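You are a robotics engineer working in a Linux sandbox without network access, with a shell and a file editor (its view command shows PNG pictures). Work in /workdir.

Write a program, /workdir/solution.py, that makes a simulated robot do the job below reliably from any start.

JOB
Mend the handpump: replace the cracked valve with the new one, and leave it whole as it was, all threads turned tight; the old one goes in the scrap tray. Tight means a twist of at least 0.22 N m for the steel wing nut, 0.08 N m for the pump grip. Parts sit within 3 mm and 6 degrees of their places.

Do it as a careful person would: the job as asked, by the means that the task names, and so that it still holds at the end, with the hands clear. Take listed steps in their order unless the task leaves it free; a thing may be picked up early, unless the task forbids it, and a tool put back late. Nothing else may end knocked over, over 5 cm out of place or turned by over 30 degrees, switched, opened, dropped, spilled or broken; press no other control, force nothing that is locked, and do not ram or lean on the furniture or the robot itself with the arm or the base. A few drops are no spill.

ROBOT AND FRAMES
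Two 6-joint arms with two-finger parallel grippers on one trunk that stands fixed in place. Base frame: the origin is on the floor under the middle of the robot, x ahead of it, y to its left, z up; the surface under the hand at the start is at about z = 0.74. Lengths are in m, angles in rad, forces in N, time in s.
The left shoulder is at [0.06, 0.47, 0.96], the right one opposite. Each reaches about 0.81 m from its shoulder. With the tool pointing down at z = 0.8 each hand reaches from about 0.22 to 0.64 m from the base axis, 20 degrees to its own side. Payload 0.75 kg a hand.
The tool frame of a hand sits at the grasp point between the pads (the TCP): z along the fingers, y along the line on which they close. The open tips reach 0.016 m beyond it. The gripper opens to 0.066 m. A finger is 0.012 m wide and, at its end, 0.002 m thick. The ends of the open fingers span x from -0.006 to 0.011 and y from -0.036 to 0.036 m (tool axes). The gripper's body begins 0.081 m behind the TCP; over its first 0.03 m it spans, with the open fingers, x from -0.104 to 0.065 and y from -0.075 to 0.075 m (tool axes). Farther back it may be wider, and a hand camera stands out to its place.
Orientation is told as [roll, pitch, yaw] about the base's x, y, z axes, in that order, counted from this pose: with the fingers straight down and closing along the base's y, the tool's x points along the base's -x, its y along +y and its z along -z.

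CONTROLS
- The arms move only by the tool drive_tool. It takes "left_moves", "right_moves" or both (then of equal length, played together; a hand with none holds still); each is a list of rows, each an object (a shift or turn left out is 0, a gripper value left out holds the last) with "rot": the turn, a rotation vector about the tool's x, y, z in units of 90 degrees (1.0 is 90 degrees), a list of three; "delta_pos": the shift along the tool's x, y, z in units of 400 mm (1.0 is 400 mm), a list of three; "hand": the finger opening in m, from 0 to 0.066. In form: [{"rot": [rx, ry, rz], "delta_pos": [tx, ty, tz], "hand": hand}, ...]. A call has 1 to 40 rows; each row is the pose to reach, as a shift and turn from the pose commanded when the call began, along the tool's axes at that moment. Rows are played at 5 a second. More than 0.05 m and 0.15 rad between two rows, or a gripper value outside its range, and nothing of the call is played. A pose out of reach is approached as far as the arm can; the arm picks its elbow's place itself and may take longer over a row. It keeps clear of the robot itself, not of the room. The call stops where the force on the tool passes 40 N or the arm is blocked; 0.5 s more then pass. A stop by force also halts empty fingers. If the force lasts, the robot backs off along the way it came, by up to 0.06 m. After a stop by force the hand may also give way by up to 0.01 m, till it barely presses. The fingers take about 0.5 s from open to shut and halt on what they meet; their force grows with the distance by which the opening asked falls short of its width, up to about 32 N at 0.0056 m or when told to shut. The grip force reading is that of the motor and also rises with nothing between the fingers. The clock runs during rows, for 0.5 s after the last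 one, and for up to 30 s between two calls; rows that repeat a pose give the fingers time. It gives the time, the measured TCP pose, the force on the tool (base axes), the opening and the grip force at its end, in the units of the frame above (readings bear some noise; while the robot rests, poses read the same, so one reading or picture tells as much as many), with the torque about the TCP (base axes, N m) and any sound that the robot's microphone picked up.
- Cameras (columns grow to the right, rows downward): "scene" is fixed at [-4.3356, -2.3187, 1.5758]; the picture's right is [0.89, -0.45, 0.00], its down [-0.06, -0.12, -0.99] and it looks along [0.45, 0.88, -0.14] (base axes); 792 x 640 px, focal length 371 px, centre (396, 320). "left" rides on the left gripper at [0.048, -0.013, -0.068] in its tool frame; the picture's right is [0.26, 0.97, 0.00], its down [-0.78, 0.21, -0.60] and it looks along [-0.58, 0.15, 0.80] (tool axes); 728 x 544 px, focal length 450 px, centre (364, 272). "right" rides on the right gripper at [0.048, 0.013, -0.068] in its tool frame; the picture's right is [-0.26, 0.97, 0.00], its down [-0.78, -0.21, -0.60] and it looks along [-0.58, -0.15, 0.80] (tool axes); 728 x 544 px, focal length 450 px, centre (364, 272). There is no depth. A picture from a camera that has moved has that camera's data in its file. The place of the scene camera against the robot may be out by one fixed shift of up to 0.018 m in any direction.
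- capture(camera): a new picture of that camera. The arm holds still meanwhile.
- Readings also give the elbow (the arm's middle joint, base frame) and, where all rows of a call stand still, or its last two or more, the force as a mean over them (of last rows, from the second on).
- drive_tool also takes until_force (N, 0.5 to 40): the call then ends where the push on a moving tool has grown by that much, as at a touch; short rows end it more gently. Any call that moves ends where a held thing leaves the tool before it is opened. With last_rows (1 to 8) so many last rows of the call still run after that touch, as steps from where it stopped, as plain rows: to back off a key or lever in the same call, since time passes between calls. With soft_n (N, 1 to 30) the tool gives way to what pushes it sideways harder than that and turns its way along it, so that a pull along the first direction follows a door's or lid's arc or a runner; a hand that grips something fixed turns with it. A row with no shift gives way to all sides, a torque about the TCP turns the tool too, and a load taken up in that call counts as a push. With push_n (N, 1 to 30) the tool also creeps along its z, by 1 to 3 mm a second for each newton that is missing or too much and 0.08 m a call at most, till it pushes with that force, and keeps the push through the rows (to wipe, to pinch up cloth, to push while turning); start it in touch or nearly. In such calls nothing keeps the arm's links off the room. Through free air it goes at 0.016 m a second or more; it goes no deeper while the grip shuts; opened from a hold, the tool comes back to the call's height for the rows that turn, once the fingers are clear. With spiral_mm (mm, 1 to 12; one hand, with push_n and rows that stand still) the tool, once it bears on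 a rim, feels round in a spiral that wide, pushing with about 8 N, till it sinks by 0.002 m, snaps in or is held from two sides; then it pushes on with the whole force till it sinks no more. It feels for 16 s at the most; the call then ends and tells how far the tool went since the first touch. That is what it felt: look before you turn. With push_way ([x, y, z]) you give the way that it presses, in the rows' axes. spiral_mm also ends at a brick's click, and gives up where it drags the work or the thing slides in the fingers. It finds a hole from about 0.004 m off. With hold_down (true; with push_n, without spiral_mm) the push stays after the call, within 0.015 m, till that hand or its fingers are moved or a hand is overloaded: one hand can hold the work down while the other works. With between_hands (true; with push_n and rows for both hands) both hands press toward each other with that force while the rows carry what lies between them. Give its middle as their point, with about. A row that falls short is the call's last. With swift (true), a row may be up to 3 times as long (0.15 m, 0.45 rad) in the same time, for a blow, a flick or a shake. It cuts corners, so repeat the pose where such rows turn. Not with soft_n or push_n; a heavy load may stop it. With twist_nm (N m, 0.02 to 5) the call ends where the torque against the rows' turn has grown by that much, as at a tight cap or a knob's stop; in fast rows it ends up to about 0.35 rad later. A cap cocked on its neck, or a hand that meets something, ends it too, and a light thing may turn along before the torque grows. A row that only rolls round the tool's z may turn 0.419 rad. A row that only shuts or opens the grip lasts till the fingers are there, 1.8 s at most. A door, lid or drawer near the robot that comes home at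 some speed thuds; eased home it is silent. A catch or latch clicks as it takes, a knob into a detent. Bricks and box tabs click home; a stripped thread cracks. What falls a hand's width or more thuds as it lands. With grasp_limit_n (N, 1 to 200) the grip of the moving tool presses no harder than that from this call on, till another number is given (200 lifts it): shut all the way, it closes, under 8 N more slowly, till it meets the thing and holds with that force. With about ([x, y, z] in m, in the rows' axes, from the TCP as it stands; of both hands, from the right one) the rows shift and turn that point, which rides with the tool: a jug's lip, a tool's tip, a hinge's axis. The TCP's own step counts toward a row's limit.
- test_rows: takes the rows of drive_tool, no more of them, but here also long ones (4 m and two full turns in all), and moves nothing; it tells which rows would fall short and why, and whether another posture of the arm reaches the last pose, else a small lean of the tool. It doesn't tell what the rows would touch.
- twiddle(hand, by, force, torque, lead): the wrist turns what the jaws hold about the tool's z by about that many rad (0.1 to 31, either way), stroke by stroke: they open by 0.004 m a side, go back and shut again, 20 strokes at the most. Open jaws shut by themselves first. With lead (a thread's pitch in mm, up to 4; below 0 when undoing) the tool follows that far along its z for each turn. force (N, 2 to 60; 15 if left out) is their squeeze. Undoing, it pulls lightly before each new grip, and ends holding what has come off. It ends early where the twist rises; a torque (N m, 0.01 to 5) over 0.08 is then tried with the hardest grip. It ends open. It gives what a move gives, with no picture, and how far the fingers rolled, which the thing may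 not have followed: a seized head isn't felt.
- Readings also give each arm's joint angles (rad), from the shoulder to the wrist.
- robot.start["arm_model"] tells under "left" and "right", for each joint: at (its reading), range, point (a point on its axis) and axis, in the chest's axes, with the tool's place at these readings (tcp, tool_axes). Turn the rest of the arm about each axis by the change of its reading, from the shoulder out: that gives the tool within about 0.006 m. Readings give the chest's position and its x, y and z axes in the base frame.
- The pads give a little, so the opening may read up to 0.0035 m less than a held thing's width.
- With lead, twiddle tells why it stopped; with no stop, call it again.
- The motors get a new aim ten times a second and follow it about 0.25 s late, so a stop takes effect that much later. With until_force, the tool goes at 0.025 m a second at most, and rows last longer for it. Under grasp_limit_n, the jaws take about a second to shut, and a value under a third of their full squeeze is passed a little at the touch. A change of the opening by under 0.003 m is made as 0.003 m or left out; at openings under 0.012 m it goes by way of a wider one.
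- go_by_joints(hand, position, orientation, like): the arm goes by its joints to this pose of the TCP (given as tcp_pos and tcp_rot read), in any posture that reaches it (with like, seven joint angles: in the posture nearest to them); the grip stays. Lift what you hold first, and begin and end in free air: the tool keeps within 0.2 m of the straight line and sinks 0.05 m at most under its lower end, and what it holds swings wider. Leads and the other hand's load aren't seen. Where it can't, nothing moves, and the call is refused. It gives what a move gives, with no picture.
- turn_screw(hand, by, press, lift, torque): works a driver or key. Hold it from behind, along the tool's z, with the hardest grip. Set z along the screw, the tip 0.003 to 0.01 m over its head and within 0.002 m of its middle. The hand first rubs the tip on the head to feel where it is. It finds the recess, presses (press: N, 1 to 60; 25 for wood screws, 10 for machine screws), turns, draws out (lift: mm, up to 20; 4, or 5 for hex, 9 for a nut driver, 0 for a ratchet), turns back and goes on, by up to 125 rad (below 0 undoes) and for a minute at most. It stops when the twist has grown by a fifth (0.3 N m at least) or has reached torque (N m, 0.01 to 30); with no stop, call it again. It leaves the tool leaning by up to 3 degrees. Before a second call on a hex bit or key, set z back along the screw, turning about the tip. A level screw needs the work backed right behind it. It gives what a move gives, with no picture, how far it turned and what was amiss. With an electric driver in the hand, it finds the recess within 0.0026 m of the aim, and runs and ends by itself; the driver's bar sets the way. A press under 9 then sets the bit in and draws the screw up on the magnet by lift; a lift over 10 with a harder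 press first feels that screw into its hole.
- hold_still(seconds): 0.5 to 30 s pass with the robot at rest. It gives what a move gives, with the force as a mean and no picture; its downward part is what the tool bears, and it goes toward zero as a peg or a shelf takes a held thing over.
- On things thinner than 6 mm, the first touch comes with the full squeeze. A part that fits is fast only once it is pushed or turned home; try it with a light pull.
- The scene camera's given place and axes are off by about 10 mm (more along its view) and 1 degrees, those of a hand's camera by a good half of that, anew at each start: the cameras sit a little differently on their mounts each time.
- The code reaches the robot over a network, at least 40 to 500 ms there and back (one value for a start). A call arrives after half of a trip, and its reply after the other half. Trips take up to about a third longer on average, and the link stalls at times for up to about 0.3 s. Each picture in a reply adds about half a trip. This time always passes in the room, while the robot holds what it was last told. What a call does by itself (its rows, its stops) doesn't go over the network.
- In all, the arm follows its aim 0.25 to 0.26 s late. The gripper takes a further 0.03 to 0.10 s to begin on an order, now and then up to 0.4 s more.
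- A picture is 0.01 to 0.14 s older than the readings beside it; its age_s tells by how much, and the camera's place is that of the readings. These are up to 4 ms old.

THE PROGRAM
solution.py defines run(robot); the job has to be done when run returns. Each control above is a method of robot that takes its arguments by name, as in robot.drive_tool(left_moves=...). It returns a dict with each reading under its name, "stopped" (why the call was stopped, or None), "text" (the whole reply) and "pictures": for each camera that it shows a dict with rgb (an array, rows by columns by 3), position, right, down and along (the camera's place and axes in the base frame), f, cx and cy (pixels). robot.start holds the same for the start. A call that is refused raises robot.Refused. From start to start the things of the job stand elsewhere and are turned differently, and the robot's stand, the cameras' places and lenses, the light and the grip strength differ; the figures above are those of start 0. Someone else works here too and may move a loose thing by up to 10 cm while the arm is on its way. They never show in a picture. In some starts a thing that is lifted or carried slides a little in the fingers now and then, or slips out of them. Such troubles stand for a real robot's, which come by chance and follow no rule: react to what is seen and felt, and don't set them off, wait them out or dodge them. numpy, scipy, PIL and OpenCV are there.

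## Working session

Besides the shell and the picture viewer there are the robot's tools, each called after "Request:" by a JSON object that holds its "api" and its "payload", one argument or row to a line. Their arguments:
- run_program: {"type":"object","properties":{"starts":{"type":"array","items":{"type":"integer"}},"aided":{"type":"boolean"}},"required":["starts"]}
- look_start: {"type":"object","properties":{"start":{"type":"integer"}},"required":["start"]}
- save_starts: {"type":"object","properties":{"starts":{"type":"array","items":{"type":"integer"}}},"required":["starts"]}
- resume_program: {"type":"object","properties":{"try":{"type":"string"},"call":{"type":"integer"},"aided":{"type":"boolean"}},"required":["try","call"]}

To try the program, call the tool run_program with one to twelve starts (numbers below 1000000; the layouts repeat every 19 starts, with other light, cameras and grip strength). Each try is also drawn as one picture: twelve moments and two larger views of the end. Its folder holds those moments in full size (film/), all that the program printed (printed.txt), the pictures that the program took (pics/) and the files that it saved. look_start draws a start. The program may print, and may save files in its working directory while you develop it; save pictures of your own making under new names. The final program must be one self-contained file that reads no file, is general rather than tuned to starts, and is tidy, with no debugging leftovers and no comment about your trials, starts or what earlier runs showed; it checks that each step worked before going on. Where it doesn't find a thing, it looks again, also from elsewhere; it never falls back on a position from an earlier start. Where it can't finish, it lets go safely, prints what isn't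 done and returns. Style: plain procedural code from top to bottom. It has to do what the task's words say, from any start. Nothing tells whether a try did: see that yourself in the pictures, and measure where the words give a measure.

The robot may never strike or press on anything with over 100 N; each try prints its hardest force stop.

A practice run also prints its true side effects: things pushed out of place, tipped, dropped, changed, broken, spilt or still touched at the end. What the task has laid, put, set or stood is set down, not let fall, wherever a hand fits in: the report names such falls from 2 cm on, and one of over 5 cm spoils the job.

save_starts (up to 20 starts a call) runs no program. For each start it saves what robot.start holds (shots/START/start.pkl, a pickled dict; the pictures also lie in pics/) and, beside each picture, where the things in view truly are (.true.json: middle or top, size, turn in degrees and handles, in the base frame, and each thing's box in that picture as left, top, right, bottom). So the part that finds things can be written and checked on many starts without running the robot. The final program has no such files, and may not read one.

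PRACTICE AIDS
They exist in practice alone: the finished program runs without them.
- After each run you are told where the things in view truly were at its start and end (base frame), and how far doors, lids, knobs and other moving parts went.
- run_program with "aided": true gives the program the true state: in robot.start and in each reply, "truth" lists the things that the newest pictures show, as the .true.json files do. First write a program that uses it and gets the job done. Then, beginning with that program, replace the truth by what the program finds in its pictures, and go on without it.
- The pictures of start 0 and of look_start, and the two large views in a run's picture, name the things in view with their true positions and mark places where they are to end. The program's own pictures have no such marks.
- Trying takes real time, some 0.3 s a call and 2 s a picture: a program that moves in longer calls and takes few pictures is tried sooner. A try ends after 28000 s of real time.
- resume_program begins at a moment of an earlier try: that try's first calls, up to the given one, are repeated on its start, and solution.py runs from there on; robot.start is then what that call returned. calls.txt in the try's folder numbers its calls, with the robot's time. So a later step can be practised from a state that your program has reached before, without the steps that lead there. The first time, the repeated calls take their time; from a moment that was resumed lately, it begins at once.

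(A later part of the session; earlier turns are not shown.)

View /workdir/v/t.png

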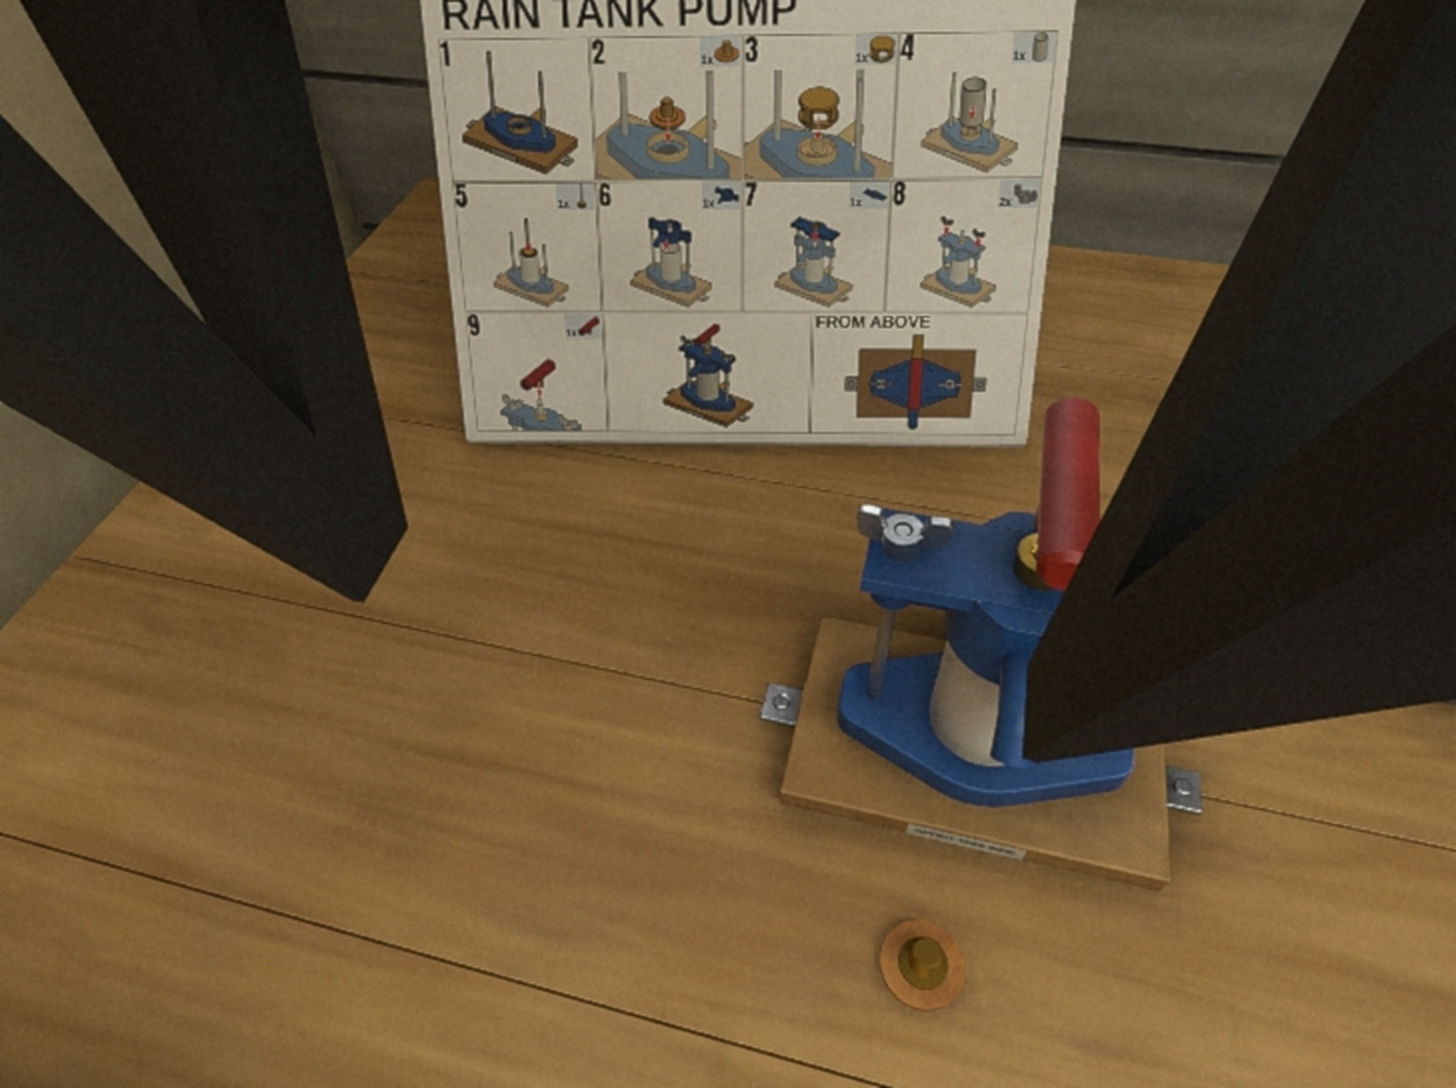

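```bash
mkdir -p /workdir/dev; cd /workdir/dev; cat > lib0.py <<'EOF'
import numpy as np, time, pickle, json
from scipy.spatial.transform import Rotation as Rot
np.set_printoptions(precision=4, suppress=True, linewidth=160)
R0 = np.diag([-1.0, 1.0, -1.0])
def rpy2R(r): return Rot.from_euler('xyz', r).as_matrix() @ R0
def R2rpy(R): return Rot.from_matrix(R @ R0).as_euler('xyz')
def rv(v): return Rot.from_rotvec(v).as_matrix()
def Rz(a): return rv([0,0,a])
def Ry(a): return rv([0,a,0])
def tool(az, lean, spin=0.0):
    "fingers down, leaning by lean toward azimuth az; spin about the tool axis (ccw from above)"
    return Rz(az) @ Ry(-lean) @ Rz(spin) @ R0
class Arm:
    def __init__(s, robot, side):
        s.robot, s.side = robot, side
        s.r = robot.start
        s.p, s.R = s.meas()
        s.log = []
    def meas(s):
        return np.array(s.r[s.side+'_tcp_pos']), rpy2R(s.r[s.side+'_tcp_rot'])
    def note(s, tag, r):
        s.r = r
        p, R = s.meas()
        d = Rot.from_matrix(R @ s.R.T).as_rotvec()
        print(f"[{tag}] t={r['time_s']} p={p} dp={(p-s.p)*1000} drot={np.degrees(d)} F={r[s.side+'_ft_force']} T={r[s.side+'_wrist_torque']} gap={r[s.side+'_finger_gap']} gf={r[s.side+'_finger_force']} q={r[s.side+'_joint angles']} stop={r['stopped']} pics={list(r.get('pictures',{}))}")
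        s.log.append((tag, s.p.copy(), s.R.copy(), {k:v for k,v in r.items() if k!='pictures'}))
    def joints(s, p, R, **k):
        r = s.robot.go_by_joints(hand=s.side, position=[float(x) for x in p], orientation=[float(x) for x in R2rpy(R)], **k)
        s.p, s.R = np.array(p,float), R
        s.note('joints', r); return r
    def rows(s, poses, hand=None):
        out=[]
        for p,R in poses:
            row={'delta_pos':[float(x) for x in s.R.T@(p-s.p)/0.4], 'rot':[float(x) for x in Rot.from_matrix(s.R.T@R).as_rotvec()/(np.pi/2)]}
            if hand is not None: row['hand']=hand
            out.append(row)
        return out
    def move(s, p, R=None, hand=None, step=0.03, astep=0.12, hold=0, tag='move', **k):
        p=np.array(p,float); R = s.R if R is None else R
        w=Rot.from_matrix(R@s.R.T).as_rotvec()
        n=int(max(1,np.ceil(np.linalg.norm(p-s.p)/step),np.ceil(np.linalg.norm(w)/astep)))
        poses=[(s.p+(p-s.p)*i/n, rv(w*i/n)@s.R) for i in range(1,n+1)]+[(p,R)]*hold
        while poses:
            part,poses=poses[:40],poses[40:]
            r=s.robot.drive_tool(**{s.side+'_moves':s.rows(part,hand)}, **k)
            s.p,s.R=part[-1]
            s.note(tag,r)
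            if r['stopped']: break
        return r
    def snap(s, tag=''):
        r=s.robot.capture(camera=s.side)
        s.log.append(('snap '+tag, s.p.copy(), s.R.copy(), {k:v for k,v in r.items() if k!='pictures'}))
        return r
    def dump(s):
        pickle.dump(s.log, open(f'log_{s.side}.pkl','wb'))
EOF
cat > e1.py <<'EOF'
def run(robot):
    import os
    print(os.getcwd(), os.path.exists('/workdir/dev/lib0.py'))
    L=Arm(robot,'left')
    print(robot.start.get('truth'))
    r=L.joints([0.36,0.36,1.05], tool(-0.3,0.2))
    print(r['text']); print(r.keys())
    r=L.move([0.37,0.33,1.0], tool(-0.2,0.1))
    print(r['text']); print(r.keys())
    r=L.snap()
    print(r['text']); print(r.keys()); print(r.get('truth'))
    # views round the pump
    C=np.array([0.49,0.30,0.86])
    for az,el,d in [(0,0.9,0.26),(-0.7,0.8,0.26),(0.7,0.8,0.26),(-0.5,0.25,0.26),(0.0,0.25,0.26),(0.6,0.25,0.26),(0,1.4,0.26)]:
        lean=np.pi/2-el-0.64
        R=tool(az,lean)
        along=R@np.array([-0.58,0.15,0.80])
        cam=C-along*d
        p=cam-R@np.array([0.048,-0.013,-0.068])
        L.move(p,R,hold=2); L.snap()
    L.move([0.40,0.42,1.05],tool(0,0.5))
    L.move([0.58,0.47,0.98],tool(0,0.5)); L.snap()
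    L.dump()
EOF
cat lib0.py e1.py > ../solution.py
```

```text
(no output)
```

Request:
{"api": "run_program", "payload": {
  "starts": [4],
  "aided": true
}}

```text
start 4: the program ran to its end; ended at 26 s after 20 calls; force stops 0; side effects: none; picture: runs/003_start4/film.png
truly, at the start (base frame, m): new valve middle [0.296, 0.049, 0.751], turned 68.0 degrees; pump barrel middle [0.49, 0.3, 0.82], turned -90.0 degrees; spout head middle [0.467, 0.3, 0.875], turned -90.0 degrees; pump cover middle [0.49, 0.3, 0.903], turned -90.0 degrees; steel wing nut middle [0.49, 0.36, 0.913], turned -90.0 degrees; steel wing nut middle [0.49, 0.24, 0.913], turned -90.0 degrees; pump grip middle [0.49, 0.3, 0.948], turned -90.0 degrees
truly, at the end (base frame, m): new valve middle [0.296, 0.049, 0.751], turned 68.0 degrees; pump barrel middle [0.49, 0.3, 0.82], turned -90.0 degrees; spout head middle [0.467, 0.3, 0.875], turned -90.0 degrees; pump cover middle [0.49, 0.3, 0.903], turned -90.0 degrees; pump grip middle [0.49, 0.3, 0.948], turned -90.0 degrees; leaflet middle [0.821, 0.649, 0.873], turned -86.0 degrees; scrap tray middle [0.534, 0.034, 0.755], turned 171.0 degrees
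 'tilt': 0, 'foot_top_z': [0.902, 0.923]}, {'name': 'steel wing nut', 'centre': [0.49, 0.24, 0.913], 'size': [0.042, 0.018, 0.022], 'yaw': -90.0, 'tilt': 0, 'foot_top_z': [0.902, 0.923]}, {'name': 'pump grip', 'centre': [0.49, 0.3, 0.948], 'size': [0.022, 0.09, 0.033], 'yaw': -90.0, 'tilt': 0, 'foot_top_z': [0.932, 0.965]}, {'name': 'scrap tray', 'centre': [0.534, 0.034, 0.755], 'size': [0.13, 0.1, 0.03], 'yaw': 171.0, 'tilt': 0, 'foot_top_z': [0.74, 0.77]}]
[move] t=4.4 p=[0.3797 0.2761 0.9893] dp=[-3.2379  2.1    -7.4683] drot=[ 0.803   1.0761 -0.0974] F=[-2.9, 1.7, -1.0] T=[-0.01, -0.03, -0.06] gap=0.066 gf=0.0 q=[0.555, 0.072, 0.0, 1.721, -0.019, 1.347, 0.557] stop=None pics=[]
[move] t=6.9 p=[0.3791 0.3552 0.9775] dp=[-2.2307 -2.337  -7.8966] drot=[0.4268 1.5712 0.1483] F=[3.0, -2.1, 0.0] T=[0.03, 0.04, 0.02] gap=0.066 gf=0.1 q=[0.316, -0.086, 0.0, 1.953, 0.052, 1.183, -0.4] stop=None pics=[]
[move] t=10.8 p=[0.4128 0.2054 0.9778] dp=[-2.03    2.7088 -7.5966] drot=[ 0.7225  1.2621 -0.1704] F=[-1.9, 2.3, -2.3] T=[-0.05, -0.02, -0.02] gap=0.066 gf=0.0 q=[0.7, 0.3, 0.0, 1.449, -0.126, 1.398, 1.417] stop=None pics=[]
[move] t=14.4 p=[0.3271 0.3565 0.8992] dp=[-3.0005 -1.2267 -4.8865] drot=[-0.1444  1.0445 -0.443 ] F=[2.1, -2.4, 0.4] T=[0.01, 0.03, 0.0] gap=0.066 gf=0.0 q=[0.316, -0.361, 0.0, 2.686, 0.668, 0.202, -0.803] stop=None pics=[]
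[move] t=15.9 p=[0.3249 0.35   0.8985] dp=[ 2.9007 76.     -5.5865] drot=[  0.2933   0.9286 -24.336 ] F=[-1.5, 1.4, 0.9] T=[-0.02, 0.0, -0.04] gap=0.066 gf=0.0 q=[0.426, -0.361, 0.0, 2.69, -0.01, 0.15, 0.01] stop=None pics=[]
[move] t=17.0 p=[0.3243 0.3477 0.8971] dp=[-41.7238 164.019   -6.9865] drot=[ -0.3394   1.0348 -57.4152] F=[-1.8, 1.9, -0.6] T=[-0.01, 0.01, -0.05] gap=0.066 gf=0.1 q=[0.454, -0.354, 0.0, 2.69, -0.194, 0.148, 0.234] stop=None pics=[]
[move] t=20.6 p=[0.4555 0.3119 1.0243] dp=[-6.1144 37.9    -7.0537] drot=[  0.0354   1.0573 -57.2866] F=[-6.2, 2.2, -1.5] T=[-0.04, -0.05, 0.01] gap=0.066 gf=0.1 q=[0.485, 0.543, 0.0, 0.981, -0.255, 2.04, -0.583] stop=None pics=[]
[move] t=23.4 p=[0.5478 0.4409 1.035 ] dp=[147.8  20.9 -15. ] drot=[ -0.483    1.7615 -57.8225] F=[3.6, 0.6, 0.6] T=[-0.01, 0.06, 0.01] gap=0.066 gf=0.0 q=[-0.115, 0.3, 0.0, 1.326, 0.45, 1.339, -1.185] stop=None pics=[]
[move] t=25.6 p=[0.6775 0.3242 0.9668] dp=[  97.5 -145.8  -13.2] drot=[ -0.5847   2.0205 -57.8693] F=[-3.7, 0.2, -0.6] T=[-0.01, -0.05, -0.05] gap=0.066 gf=0.1 q=[0.115, 1.025, 0.0, 0.279, 0.38, 1.546, -0.843] stop=None pics=[]
```

```bash
cd /workdir/runs/003_start4; ls . pics film; cut -c1-420 printed.txt | head -64; cat calls.txt | cut -c1-200
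```

```text
.:
calls.txt
film
film.png
log_left.pkl
pics
printed.txt
solution.py

film:
00_0s.png
01_0s.png
02_7s.png
03_7s.png
04_14s.png
05_14s.png
06_21s.png
07_21s.png
08_26s.png
09_26s.png
10_26s.png
11_26s.png

pics:
000_left.json
000_left.png
000_right.json
000_right.png
000_scene.json
000_scene.png
003_left.json
003_left.png
005_left.json
005_left.png
008_left.json
008_left.png
010_left.json
010_left.png
013_left.json
013_left.png
015_left.json
015_left.png
017_left.json
017_left.png
020_left.json
020_left.png
023_left.json
023_left.png
/workdir/runs/003_start4 True
[{'name': 'new valve', 'centre': [0.296, 0.049, 0.751], 'size': [0.041, 0.041, 0.023], 'yaw': 68.0, 'tilt': 0, 'foot_top_z': [0.74, 0.763]}, {'name': 'pump barrel', 'centre': [0.49, 0.3, 0.82], 'size': [0.058, 0.058, 0.09], 'yaw': -90.0, 'tilt': 0, 'foot_top_z': [0.775, 0.865]}, {'name': 'spout head', 'centre': [0.467, 0.3, 0.875], 'size': [0.142, 0.114, 0.035], 'yaw': -90.0, 'tilt': 0, 'foot_top_z': [0.858, 0.893]},
[joints] t=1.5 p=[0.3609 0.3611 1.0442] dp=[ 0.9  1.1 -5.8] drot=[0.3239 1.4584 0.6662] F=[2.8, -1.2, 0.4] T=[-0.03, 0.02, 0.02] gap=0.066 gf=0.0 q=[0.353, -0.239, 0.0, 1.894, -0.01, 1.316, 0.066] stop=None pics=[]
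time_s: 1.5
left_tcp_pos: [0.3609, 0.3611, 1.0442]
left_tcp_rot: [-0.002, -0.174, -0.288]
left_ft_force: [2.8, -1.2, 0.4]
left_wrist_torque: [-0.03, 0.02, 0.02]
left_finger_gap: 0.066
left_finger_force: 0.0
left_joint angles: [0.353, -0.239, 0.0, 1.894, -0.01, 1.316, 0.066]
left_elbow: [0.0471, 0.4751, 1.2663]
right_tcp_pos: [0.3009, -0.47, 1.1564]
right_tcp_rot: [0.002, 0.012, -0.003]
right_ft_force: [0.6, -0.1, 0.2]
right_wrist_torque: [0.01, 0.05, -0.01]
right_finger_gap: 0.066
right_finger_force: 0.1
right_joint angles: [-0.002, -0.333, 0.0, 1.588, 0.002, 1.899, 0.002]
right_elbow: [0.0178, -0.47, 1.2632]
chest position: [0.0, 0.0, 0.96]
chest axes: [[1.0, 0.0, 0.0], [0.0, 1.0, 0.0], [0.0, 0.0, 1.0]]
dict_keys(['stopped', 'text', 'time_s', 'left_tcp_pos', 'left_tcp_rot', 'left_ft_force', 'left_wrist_torque', 'left_finger_gap', 'left_finger_force', 'left_joint angles', 'left_elbow', 'right_tcp_pos', 'right_tcp_rot', 'right_ft_force', 'right_wrist_torque', 'right_finger_gap', 'right_finger_force', 'right_joint angles', 'right_elbow', 'chest position', 'chest axes', 'truth', 'pictures'])
[move] t=2.6 p=[0.3675 0.3312 0.9965] dp=[-2.5  1.2 -3.5] drot=[ 0.4621  0.8416 -0.031 ] F=[-0.5, 0.6, 0.0] T=[0.01, 0.1, -0.03] gap=0.066 gf=0.0 q=[0.438, -0.099, 0.0, 1.902, -0.024, 1.26, 0.243] stop=None pics=[]
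time_s: 2.6
left_tcp_pos: [0.3675, 0.3312, 0.9965]
left_tcp_rot: [0.005, -0.084, -0.201]
left_ft_force: [-0.5, 0.6, 0.0]
left_wrist_torque: [0.01, 0.1, -0.03]
left_finger_gap: 0.066
left_finger_force: 0.0
left_joint angles: [0.438, -0.099, 0.0, 1.902, -0.024, 1.26, 0.243]
left_elbow: [0.0871, 0.458, 1.2639]
right_tcp_pos: [0.3009, -0.47, 1.1564]
right_tcp_rot: [0.002, 0.012, -0.003]
right_ft_force: [0.6, 0.0, 0.0]
right_wrist_torque: [-0.01, 0.03, -0.01]
right_finger_gap: 0.066
right_finger_force: 0.0
right_joint angles: [-0.002, -0.333, 0.0, 1.588, 0.002, 1.899, 0.002]
right_elbow: [0.0178, -0.47, 1.2632]
left joints allow a turn about the tool's z of: [3.316, -2.793]
chest position: [0.0, 0.0, 0.96]
chest axes: [[1.0, 0.0, 0.0], [0.0, 1.0, 0.0], [0.0, 0.0, 1.0]]
dict_keys(['stopped', 'text', 'time_s', 'left_tcp_pos', 'left_tcp_rot', 'left_ft_force', 'left_wrist_torque', 'left_finger_gap', 'left_finger_force', 'left_joint angles', 'left_elbow', 'right_tcp_pos', 'right_tcp_rot', 'right_ft_force', 'right_wrist_torque', 'right_finger_gap', 'right_finger_force', 'right_joint angles', 'right_elbow', "left joints allow a turn about the tool's z of", 'chest position', 'chest axes', 
taken
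dict_keys(['stopped', 'text', 'taken', 'truth', 'pictures'])
[{'name': 'new valve', 'centre': [0.296, 0.049, 0.751], 'size': [0.041, 0.041, 0.023], 'yaw': 68.0, 'tilt': 0, 'foot_top_z': [0.74, 0.763]}, {'name': 'pump barrel', 'centre': [0.49, 0.3, 0.82], 'size': [0.058, 0.058, 0.09], 'yaw': -90.0, 'tilt': 0, 'foot_top_z': [0.775, 0.865]}, {'name': 'pump plunger', 'centre': [0.49, 0.3, 0.875], 'size': [0.049, 0.049, 0.133], 'yaw': -90.0, 'tilt': 0, 'foot_top_z': [0.809, 0.942]}
[move] t=4.4 p=[0.3797 0.2761 0.9893] dp=[-3.2379  2.1    -7.4683] drot=[ 0.803   1.0761 -0.0974] F=[-2.9, 1.7, -1.0] T=[-0.01, -0.03, -0.06] gap=0.066 gf=0.0 q=[0.555, 0.072, 0.0, 1.721, -0.019, 1.347, 0.557] stop=None pics=[]
[move] t=6.9 p=[0.3791 0.3552 0.9775] dp=[-2.2307 -2.337  -7.8966] drot=[0.4268 1.5712 0.1483] F=[3.0, -2.1, 0.0] T=[0.03, 0.04, 0.02] gap=0.066 gf=0.1 q=[0.316, -0.086, 0.0, 1.953, 0.052, 1.183, -0.4] stop=None pics=[]
[move] t=10.8 p=[0.4128 0.2054 0.9778] dp=[-2.03    2.7088 -7.5966] drot=[ 0.7225  1.2621 -0.1704] F=[-1.9, 2.3, -2.3] T=[-0.05, -0.02, -0.02] gap=0.066 gf=0.0 q=[0.7, 0.3, 0.0, 1.449, -0.126, 1.398, 1.417] stop=None pics=[]
[move] t=14.4 p=[0.3271 0.3565 0.8992] dp=[-3.0005 -1.2267 -4.8865] drot=[-0.1444  1.0445 -0.443 ] F=[2.1, -2.4, 0.4] T=[0.01, 0.03, 0.0] gap=0.066 gf=0.0 q=[0.316, -0.361, 0.0, 2.686, 0.668, 0.202, -0.803] stop=None pics=[]
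[move] t=15.9 p=[0.3249 0.35   0.8985] dp=[ 2.9007 76.     -5.5865] drot=[  0.2933   0.9286 -24.336 ] F=[-1.5, 1.4, 0.9] T=[-0.02, 0.0, -0.04] gap=0.066 gf=0.0 q=[0.426, -0.361, 0.0, 2.69, -0.01, 0.15, 0.01] stop=None pics=[]
[move] t=17.0 p=[0.3243 0.3477 0.8971] dp=[-41.7238 164.019   -6.9865] drot=[ -0.3394   1.0348 -57.4152] F=[-1.8, 1.9, -0.6] T=[-0.01, 0.01, -0.05] gap=0.066 gf=0.1 q=[0.454, -0.354, 0.0, 2.69, -0.194, 0.148, 0.234] stop=None pics=[]
[move] t=20.6 p=[0.4555 0.3119 1.0243] dp=[-6.1144 37.9    -7.0537] drot=[  0.0354   1.0573 -57.2866] F=[-6.2, 2.2, -1.5] T=[-0.04, -0.05, 0.01] gap=0.066 gf=0.1 q=[0.485, 0.543, 0.0, 0.981, -0.255, 2.04, -0.583] stop=None pics=[]
[move] t=23.4 p=[0.5478 0.4409 1.035 ] dp=[147.8  20.9 -15. ] drot=[ -0.483    1.7615 -57.8225] F=[3.6, 0.6, 0.6] T=[-0.01, 0.06, 0.01] gap=0.066 gf=0.0 q=[-0.115, 0.3, 0.0, 1.326, 0.45, 1.339, -1.185] stop=None pics=[]
[move] t=25.6 p=[0.6775 0.3242 0.9668] dp=[  97.5 -145.8  -13.2] drot=[ -0.5847   2.0205 -57.8693] F=[-3.7, 0.2, -0.6] T=[-0.01, -0.05, -0.05] gap=0.066 gf=0.1 q=[0.115, 1.025, 0.0, 0.279, 0.38, 1.546, -0.843] stop=None pics=[]
1 1.5 s go_by_joints
2 2.6 s drive_tool
3 2.8 s capture
4 4.4 s drive_tool
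5 4.5 s capture
6 6.9 s drive_tool
7 7.2 s capture
8 10.8 s drive_tool
9 10.9 s capture
10 14.4 s drive_tool
11 14.6 s capture
12 15.9 s drive_tool
13 16.1 s capture
14 17.0 s drive_tool
15 17.2 s capture
16 20.6 s drive_tool
17 20.8 s capture
18 23.4 s drive_tool
19 25.6 s drive_tool
20 25.7 s capture
```

View /workdir/runs/003_start4/film.png

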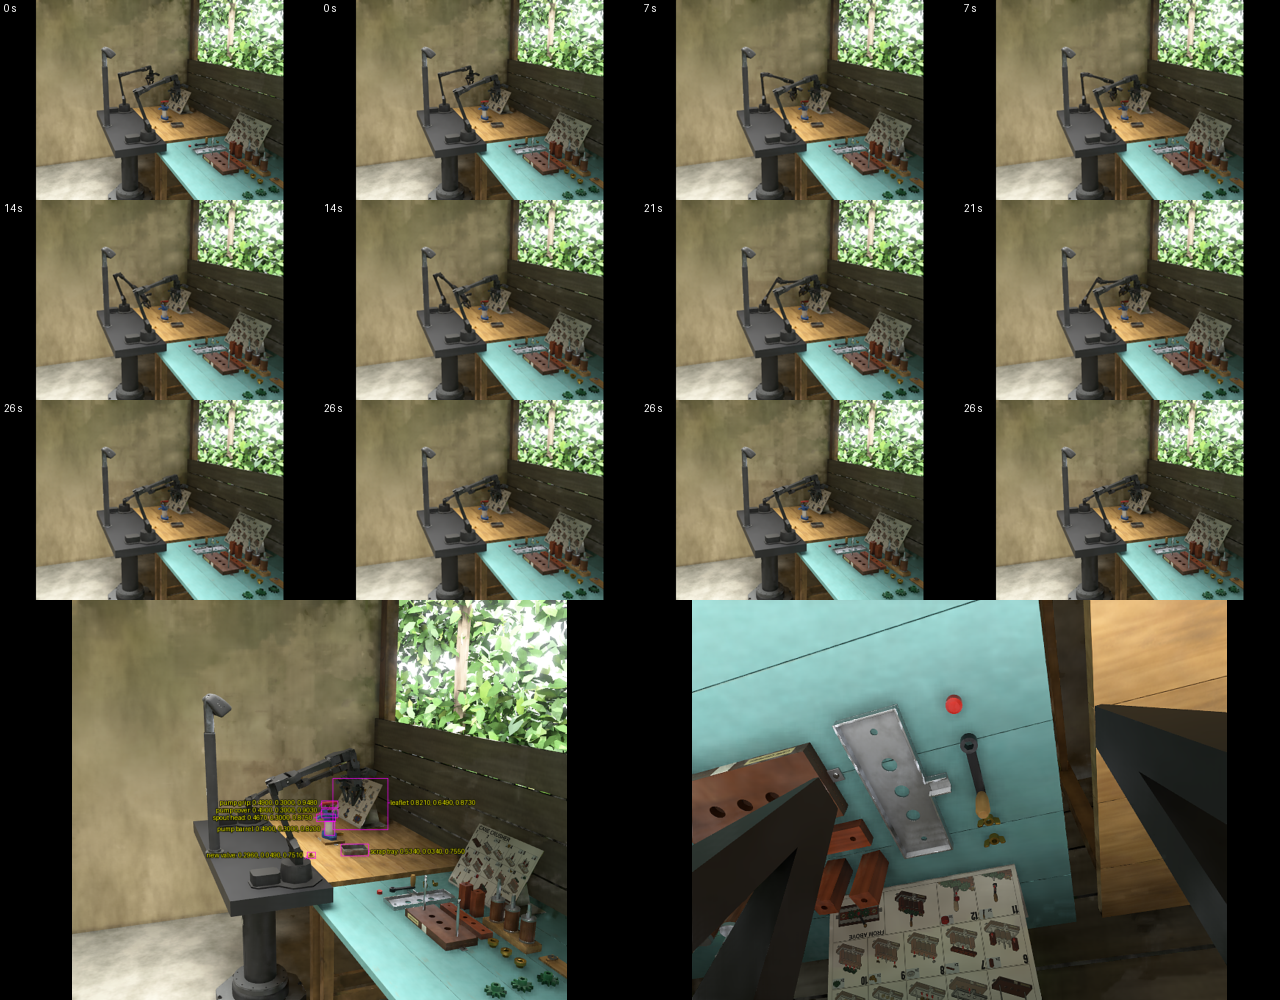

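```bash
cd /workdir/runs/003_start4; python3 -c "
import pickle
L=pickle.load(open('log_left.pkl','rb'))
for tag,p,R,r in L:
    if tag=='move':
        print([l for l in r['text'].split('\n') if not l.startswith(('left_','right_','chest','time'))])
from PIL import Image
W=Image.new('RGB',(1456,1088))
for i,n in enumerate(['005','008','010','013']):
    W.paste(Image.open(f'pics/{n}_left.png').rotate(180),((i%2)*728,(i//2)*544))
W.save('/workdir/v/t.png')
"
```

```text
["left joints allow a turn about the tool's z of: [3.316, -2.793]"]
["left joints allow a turn about the tool's z of: [3.491, -2.443]"]
["left joints allow a turn about the tool's z of: [2.618, -3.316]"]
["left joints allow a turn about the tool's z of: [4.363, -1.571]"]
["left joints allow a turn about the tool's z of: [2.269, -3.84]"]
["left hand out of reach, approached as far as the arm can: row 1 (row 1: the arm can't take that pose from this posture; short by 0.005 m and 0.035 rad)", "left joints allow a turn about the tool's z of: [3.142, -3.142]"]
["left hand out of reach, approached as far as the arm can: row 1 (row 1: the arm can't take that pose from this posture; short by 0.017 m and 0.105 rad)", "left joints allow a turn about the tool's z of: [3.316, -2.793]"]
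["left joints allow a turn about the tool's z of: [2.443, -3.491]"]
["left joints allow a turn about the tool's z of: [1.745, -4.189]"]
['left hand out of reach, approached as far as the arm can: row 7 (row 7: the arm is stretched; short by 0.01 m and 0.0 rad)', "left joints allow a turn about the tool's z of: [2.094, -3.84]"]
```

View /workdir/v/t.png

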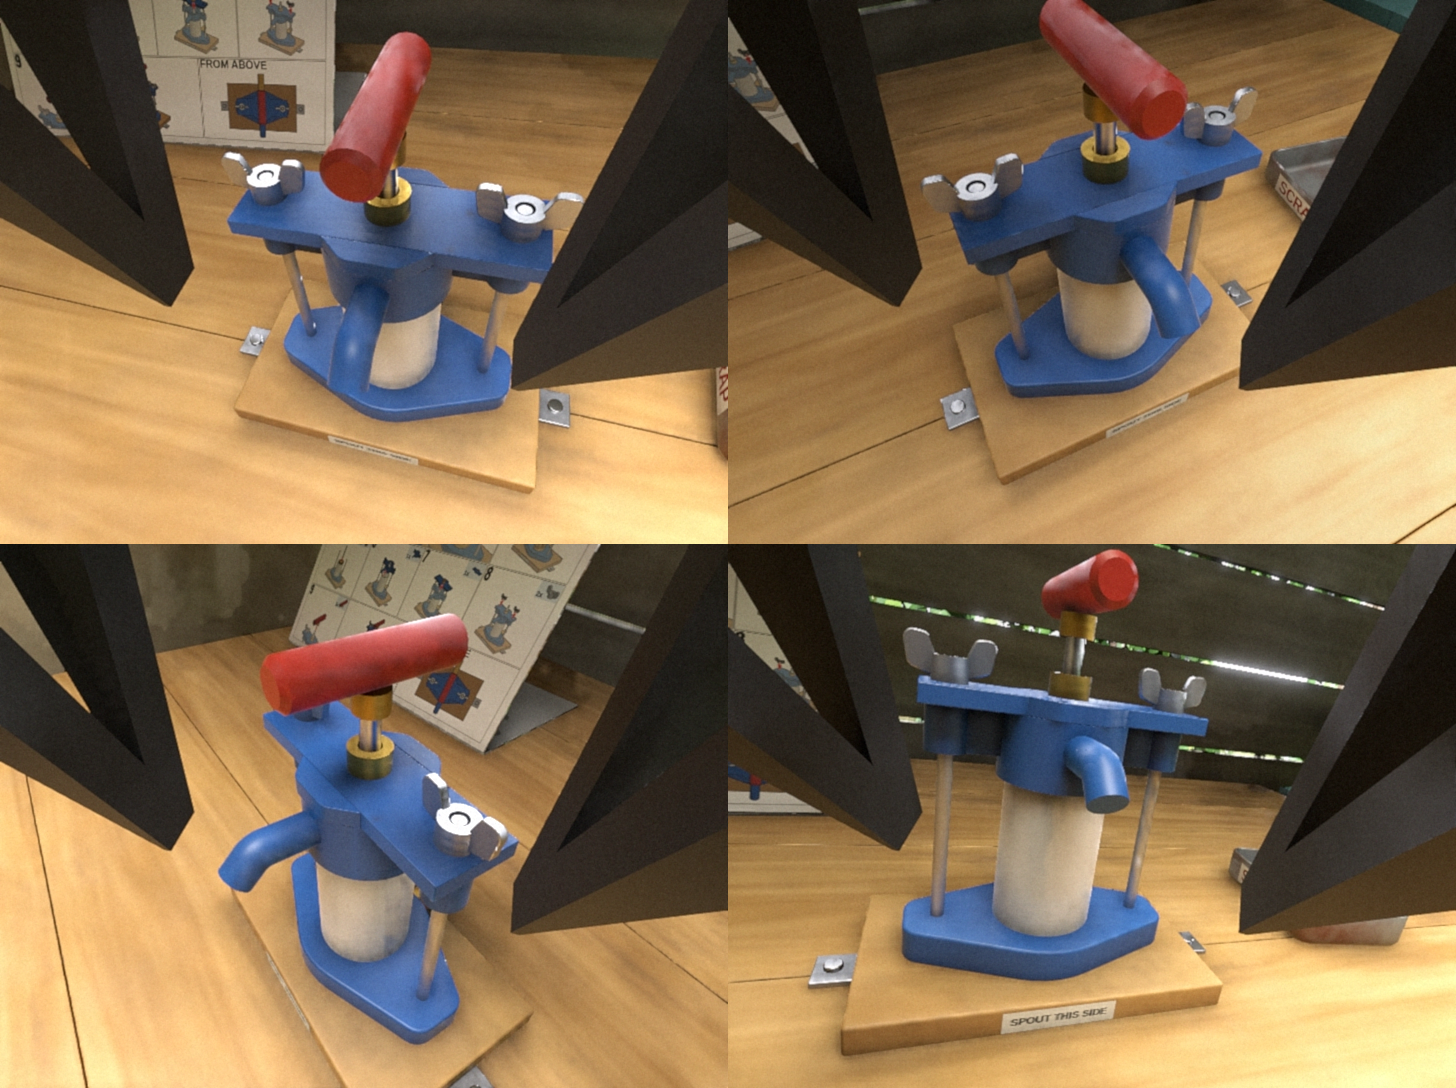

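```bash
cd /workdir/dev; cat > ba0.py <<'EOF'
# rough bundle adjustment from hand-picked points (coordinates in the 180-degree-turned pictures)
import numpy as np, json
from scipy.optimize import least_squares
from scipy.spatial.transform import Rotation as Rot
np.set_printoptions(precision=4, suppress=True, linewidth=160)
D='/workdir/runs/003_start4/pics/'
names=['005','008','010','013']
def P(d):
    bx,by,bz,cx,tx,ty=d
    return dict(bFL=(-bx,by,bz),bFR=(-bx,-by,bz),bFLb=(-bx,by,0),bFRb=(-bx,-by,0),bBL=(bx,by,bz),bBR=(bx,-by,bz),
      nL=(0,.06,.174),nR=(0,-.06,.174),cFL=(-cx,.074,.162),cFLb=(-cx,.074,.153),cFR=(-cx,-.074,.162),cFRb=(-cx,-.074,.153),cBL=(cx,.074,.162),cBR=(cx,-.074,.162),
      g=(-.045,0,.214),tL=(0,ty,tx),tR=(0,-ty,tx))
obs=[dict(bFL=(234,408),bFR=(535,486),nL=(265,177),nR=(526,209),cFL=(228,217),g=(348,175),tL=(256,340),tR=(555,406)),
 dict(bFL=(1003-728,478),bBL=(953-728,323),nL=(976-728,187),nR=(1219-728,115),cFR=(1262-728,152),cFL=(966-728,254),g=(1161-728,112),tL=(958-728,406),tR=(1235-728,291)),
 dict(nR=(459,818-544),cFR=(436,885-544),cBR=(517,841-544),cFL=(263,720-544),bBR=(532,1015-544)),
 dict(bFL=(841-728,1033-544),bFLb=(843-728,1055-544),bFR=(1221-728,985-544),bFRb=(1219-728,1001-544),bBL=(871-728,896-544),cFL=(918-728,679-544),cFLb=(918-728,702-544),cFR=(1208-728,719-544),cFRb=(1206-728,733-544),g=(1117-728,578-544),tL=(832-728,964-544))]
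cams=[json.load(open(D+n+'_left.json')) for n in names]
O=np.array([.49,.3,.74])
def res(x):
    p=P(x[:6]); out=[]
    for i,(c,o) in enumerate(zip(cams,obs)):
        R=Rot.from_rotvec(x[6+6*i:9+6*i]).as_matrix()@np.array([c['right'],c['down'],c['along']]).T
        t=np.array(c['position'])+x[9+6*i:12+6*i]-O
        for k,uv in o.items():
            q=R.T@(np.array(p[k])-t)
            out+=[364+450.4*q[0]/q[2]-(727-uv[0]),272+450.4*q[1]/q[2]-(543-uv[1])]
    return np.array(out)
s=least_squares(res,np.r_[.065,.1,.014,.02,.005,.112,np.zeros(24)])
print(s.x[:6]); x=s.x[6:].reshape(4,6); print(np.c_[np.degrees(x[:,:3]),x[:,3:]*1000]); print(np.round(res(s.x),1))
np.save('ba0.npy',x)
EOF
python3 ba0.py; python3 -c "import cv2,scipy,numpy;print(cv2.__version__,scipy.__version__,numpy.__version__)"; python3 -c "import matplotlib" ; which gcc g++
```

```text
[0.0598 0.0998 0.0129 0.0223 0.0044 0.113 ]
[[  4.2879  -2.3139   1.3411   1.6389  -6.086  -12.4828]
 [  4.854   -0.0462   0.8338   1.5234  -6.9714  -6.9119]
 [  4.5832  -4.2365   1.0189   1.4794  -6.4252 -12.2568]
 [  1.5464   1.3464  -2.3906   2.5585 -10.9204  -6.4491]]
[ 0.3 -0.5  0.6 -1.8 -1.8  3.5  2.2  3.4  0.5 -1.5 -1.  -2.8  0.1  0.3 -0.8  0.   2.   0.1 -1.4 -2.5 -0.6  0.4  2.6  1.  -1.2  0.9  1.7  2.4 -1.7 -2.7 -1.
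 -0.1 -0.4  0.8  0.2 -0.3  0.1 -0.5 -0.4  1.  -0.2 -0.1  0.3 -0.1 -1.3  0.7  0.2 -0.5 -1.4  0.4  1.7 -1.4  0.6  0.5 -0.2 -0.7  0.5  0.8 -0.7  1.1  1.1 -1.3
  0.1  0.5 -0.4 -0.5]
4.12.0 1.16.1 2.3.5Traceback (most recent call last):
  File "<string>", line 1, in <module>
    import matplotlib
ModuleNotFoundError: No module named 'matplotlib'
which: no gcc in (/usr/local/sbin:/usr/local/bin:/usr/sbin:/usr/bin:/sbin:/bin)
which: no g++ in (/usr/local/sbin:/usr/local/bin:/usr/sbin:/usr/bin:/sbin:/bin)
```

```bash
cd /workdir/dev; cat > rect0.py <<'EOF'
import numpy as np, json, cv2
from scipy.spatial.transform import Rotation as Rot
D='/workdir/runs/003_start4/pics/'
names=['005','008','010','013']
x=np.load('ba0.npy'); O=np.array([.49,.3,.74])
def rect(i,org,u,v,w,h,s):
    c=json.load(open(D+names[i]+'_left.json')); im=cv2.imread(D+names[i]+'_left.png')
    R=Rot.from_rotvec(x[i,:3]).as_matrix()@np.array([c['right'],c['down'],c['along']]).T
    t=np.array(c['position'])+x[i,3:]-O
    U,V=np.meshgrid((np.arange(w)-w/2)*s,(np.arange(h)-h/2)*s)
    X=np.array(org)+U[...,None]*np.array(u)+V[...,None]*np.array(v)
    q=(X-t)@R
    o=cv2.remap(im,(364+450.4*q[...,0]/q[...,2]).astype('f4'),(272+450.4*q[...,1]/q[...,2]).astype('f4'),cv2.INTER_CUBIC)
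    for a in range(-20,21):
        col=(0,255,0) if a==0 else (255,255,255)
        for b in range(-20,21):
            cv2.circle(o,(int(w/2+a*.01/s),int(h/2+b*.01/s)),1,(0,255,0) if a==0 or b==0 else (255,255,255),-1)
    return o
a=rect(0,(0,0,.035),(0,-1,0),(-1,0,0),720,480,.00025)
b=rect(2,(0,0,.162),(0,-1,0),(-1,0,0),720,480,.00025)
c=rect(3,(0,0,.16),(0,-1,0),(0,0,-1),720,560,.00025)
d=rect(2,(-0.02,0,.16),(1,0,0),(0,0,-1),720,560,.00025)
cv2.imwrite('/workdir/v/t.png',np.vstack([np.hstack([a,b]),np.hstack([c,d])]))
EOF
python3 rect0.py
```

```text
(no output)
```

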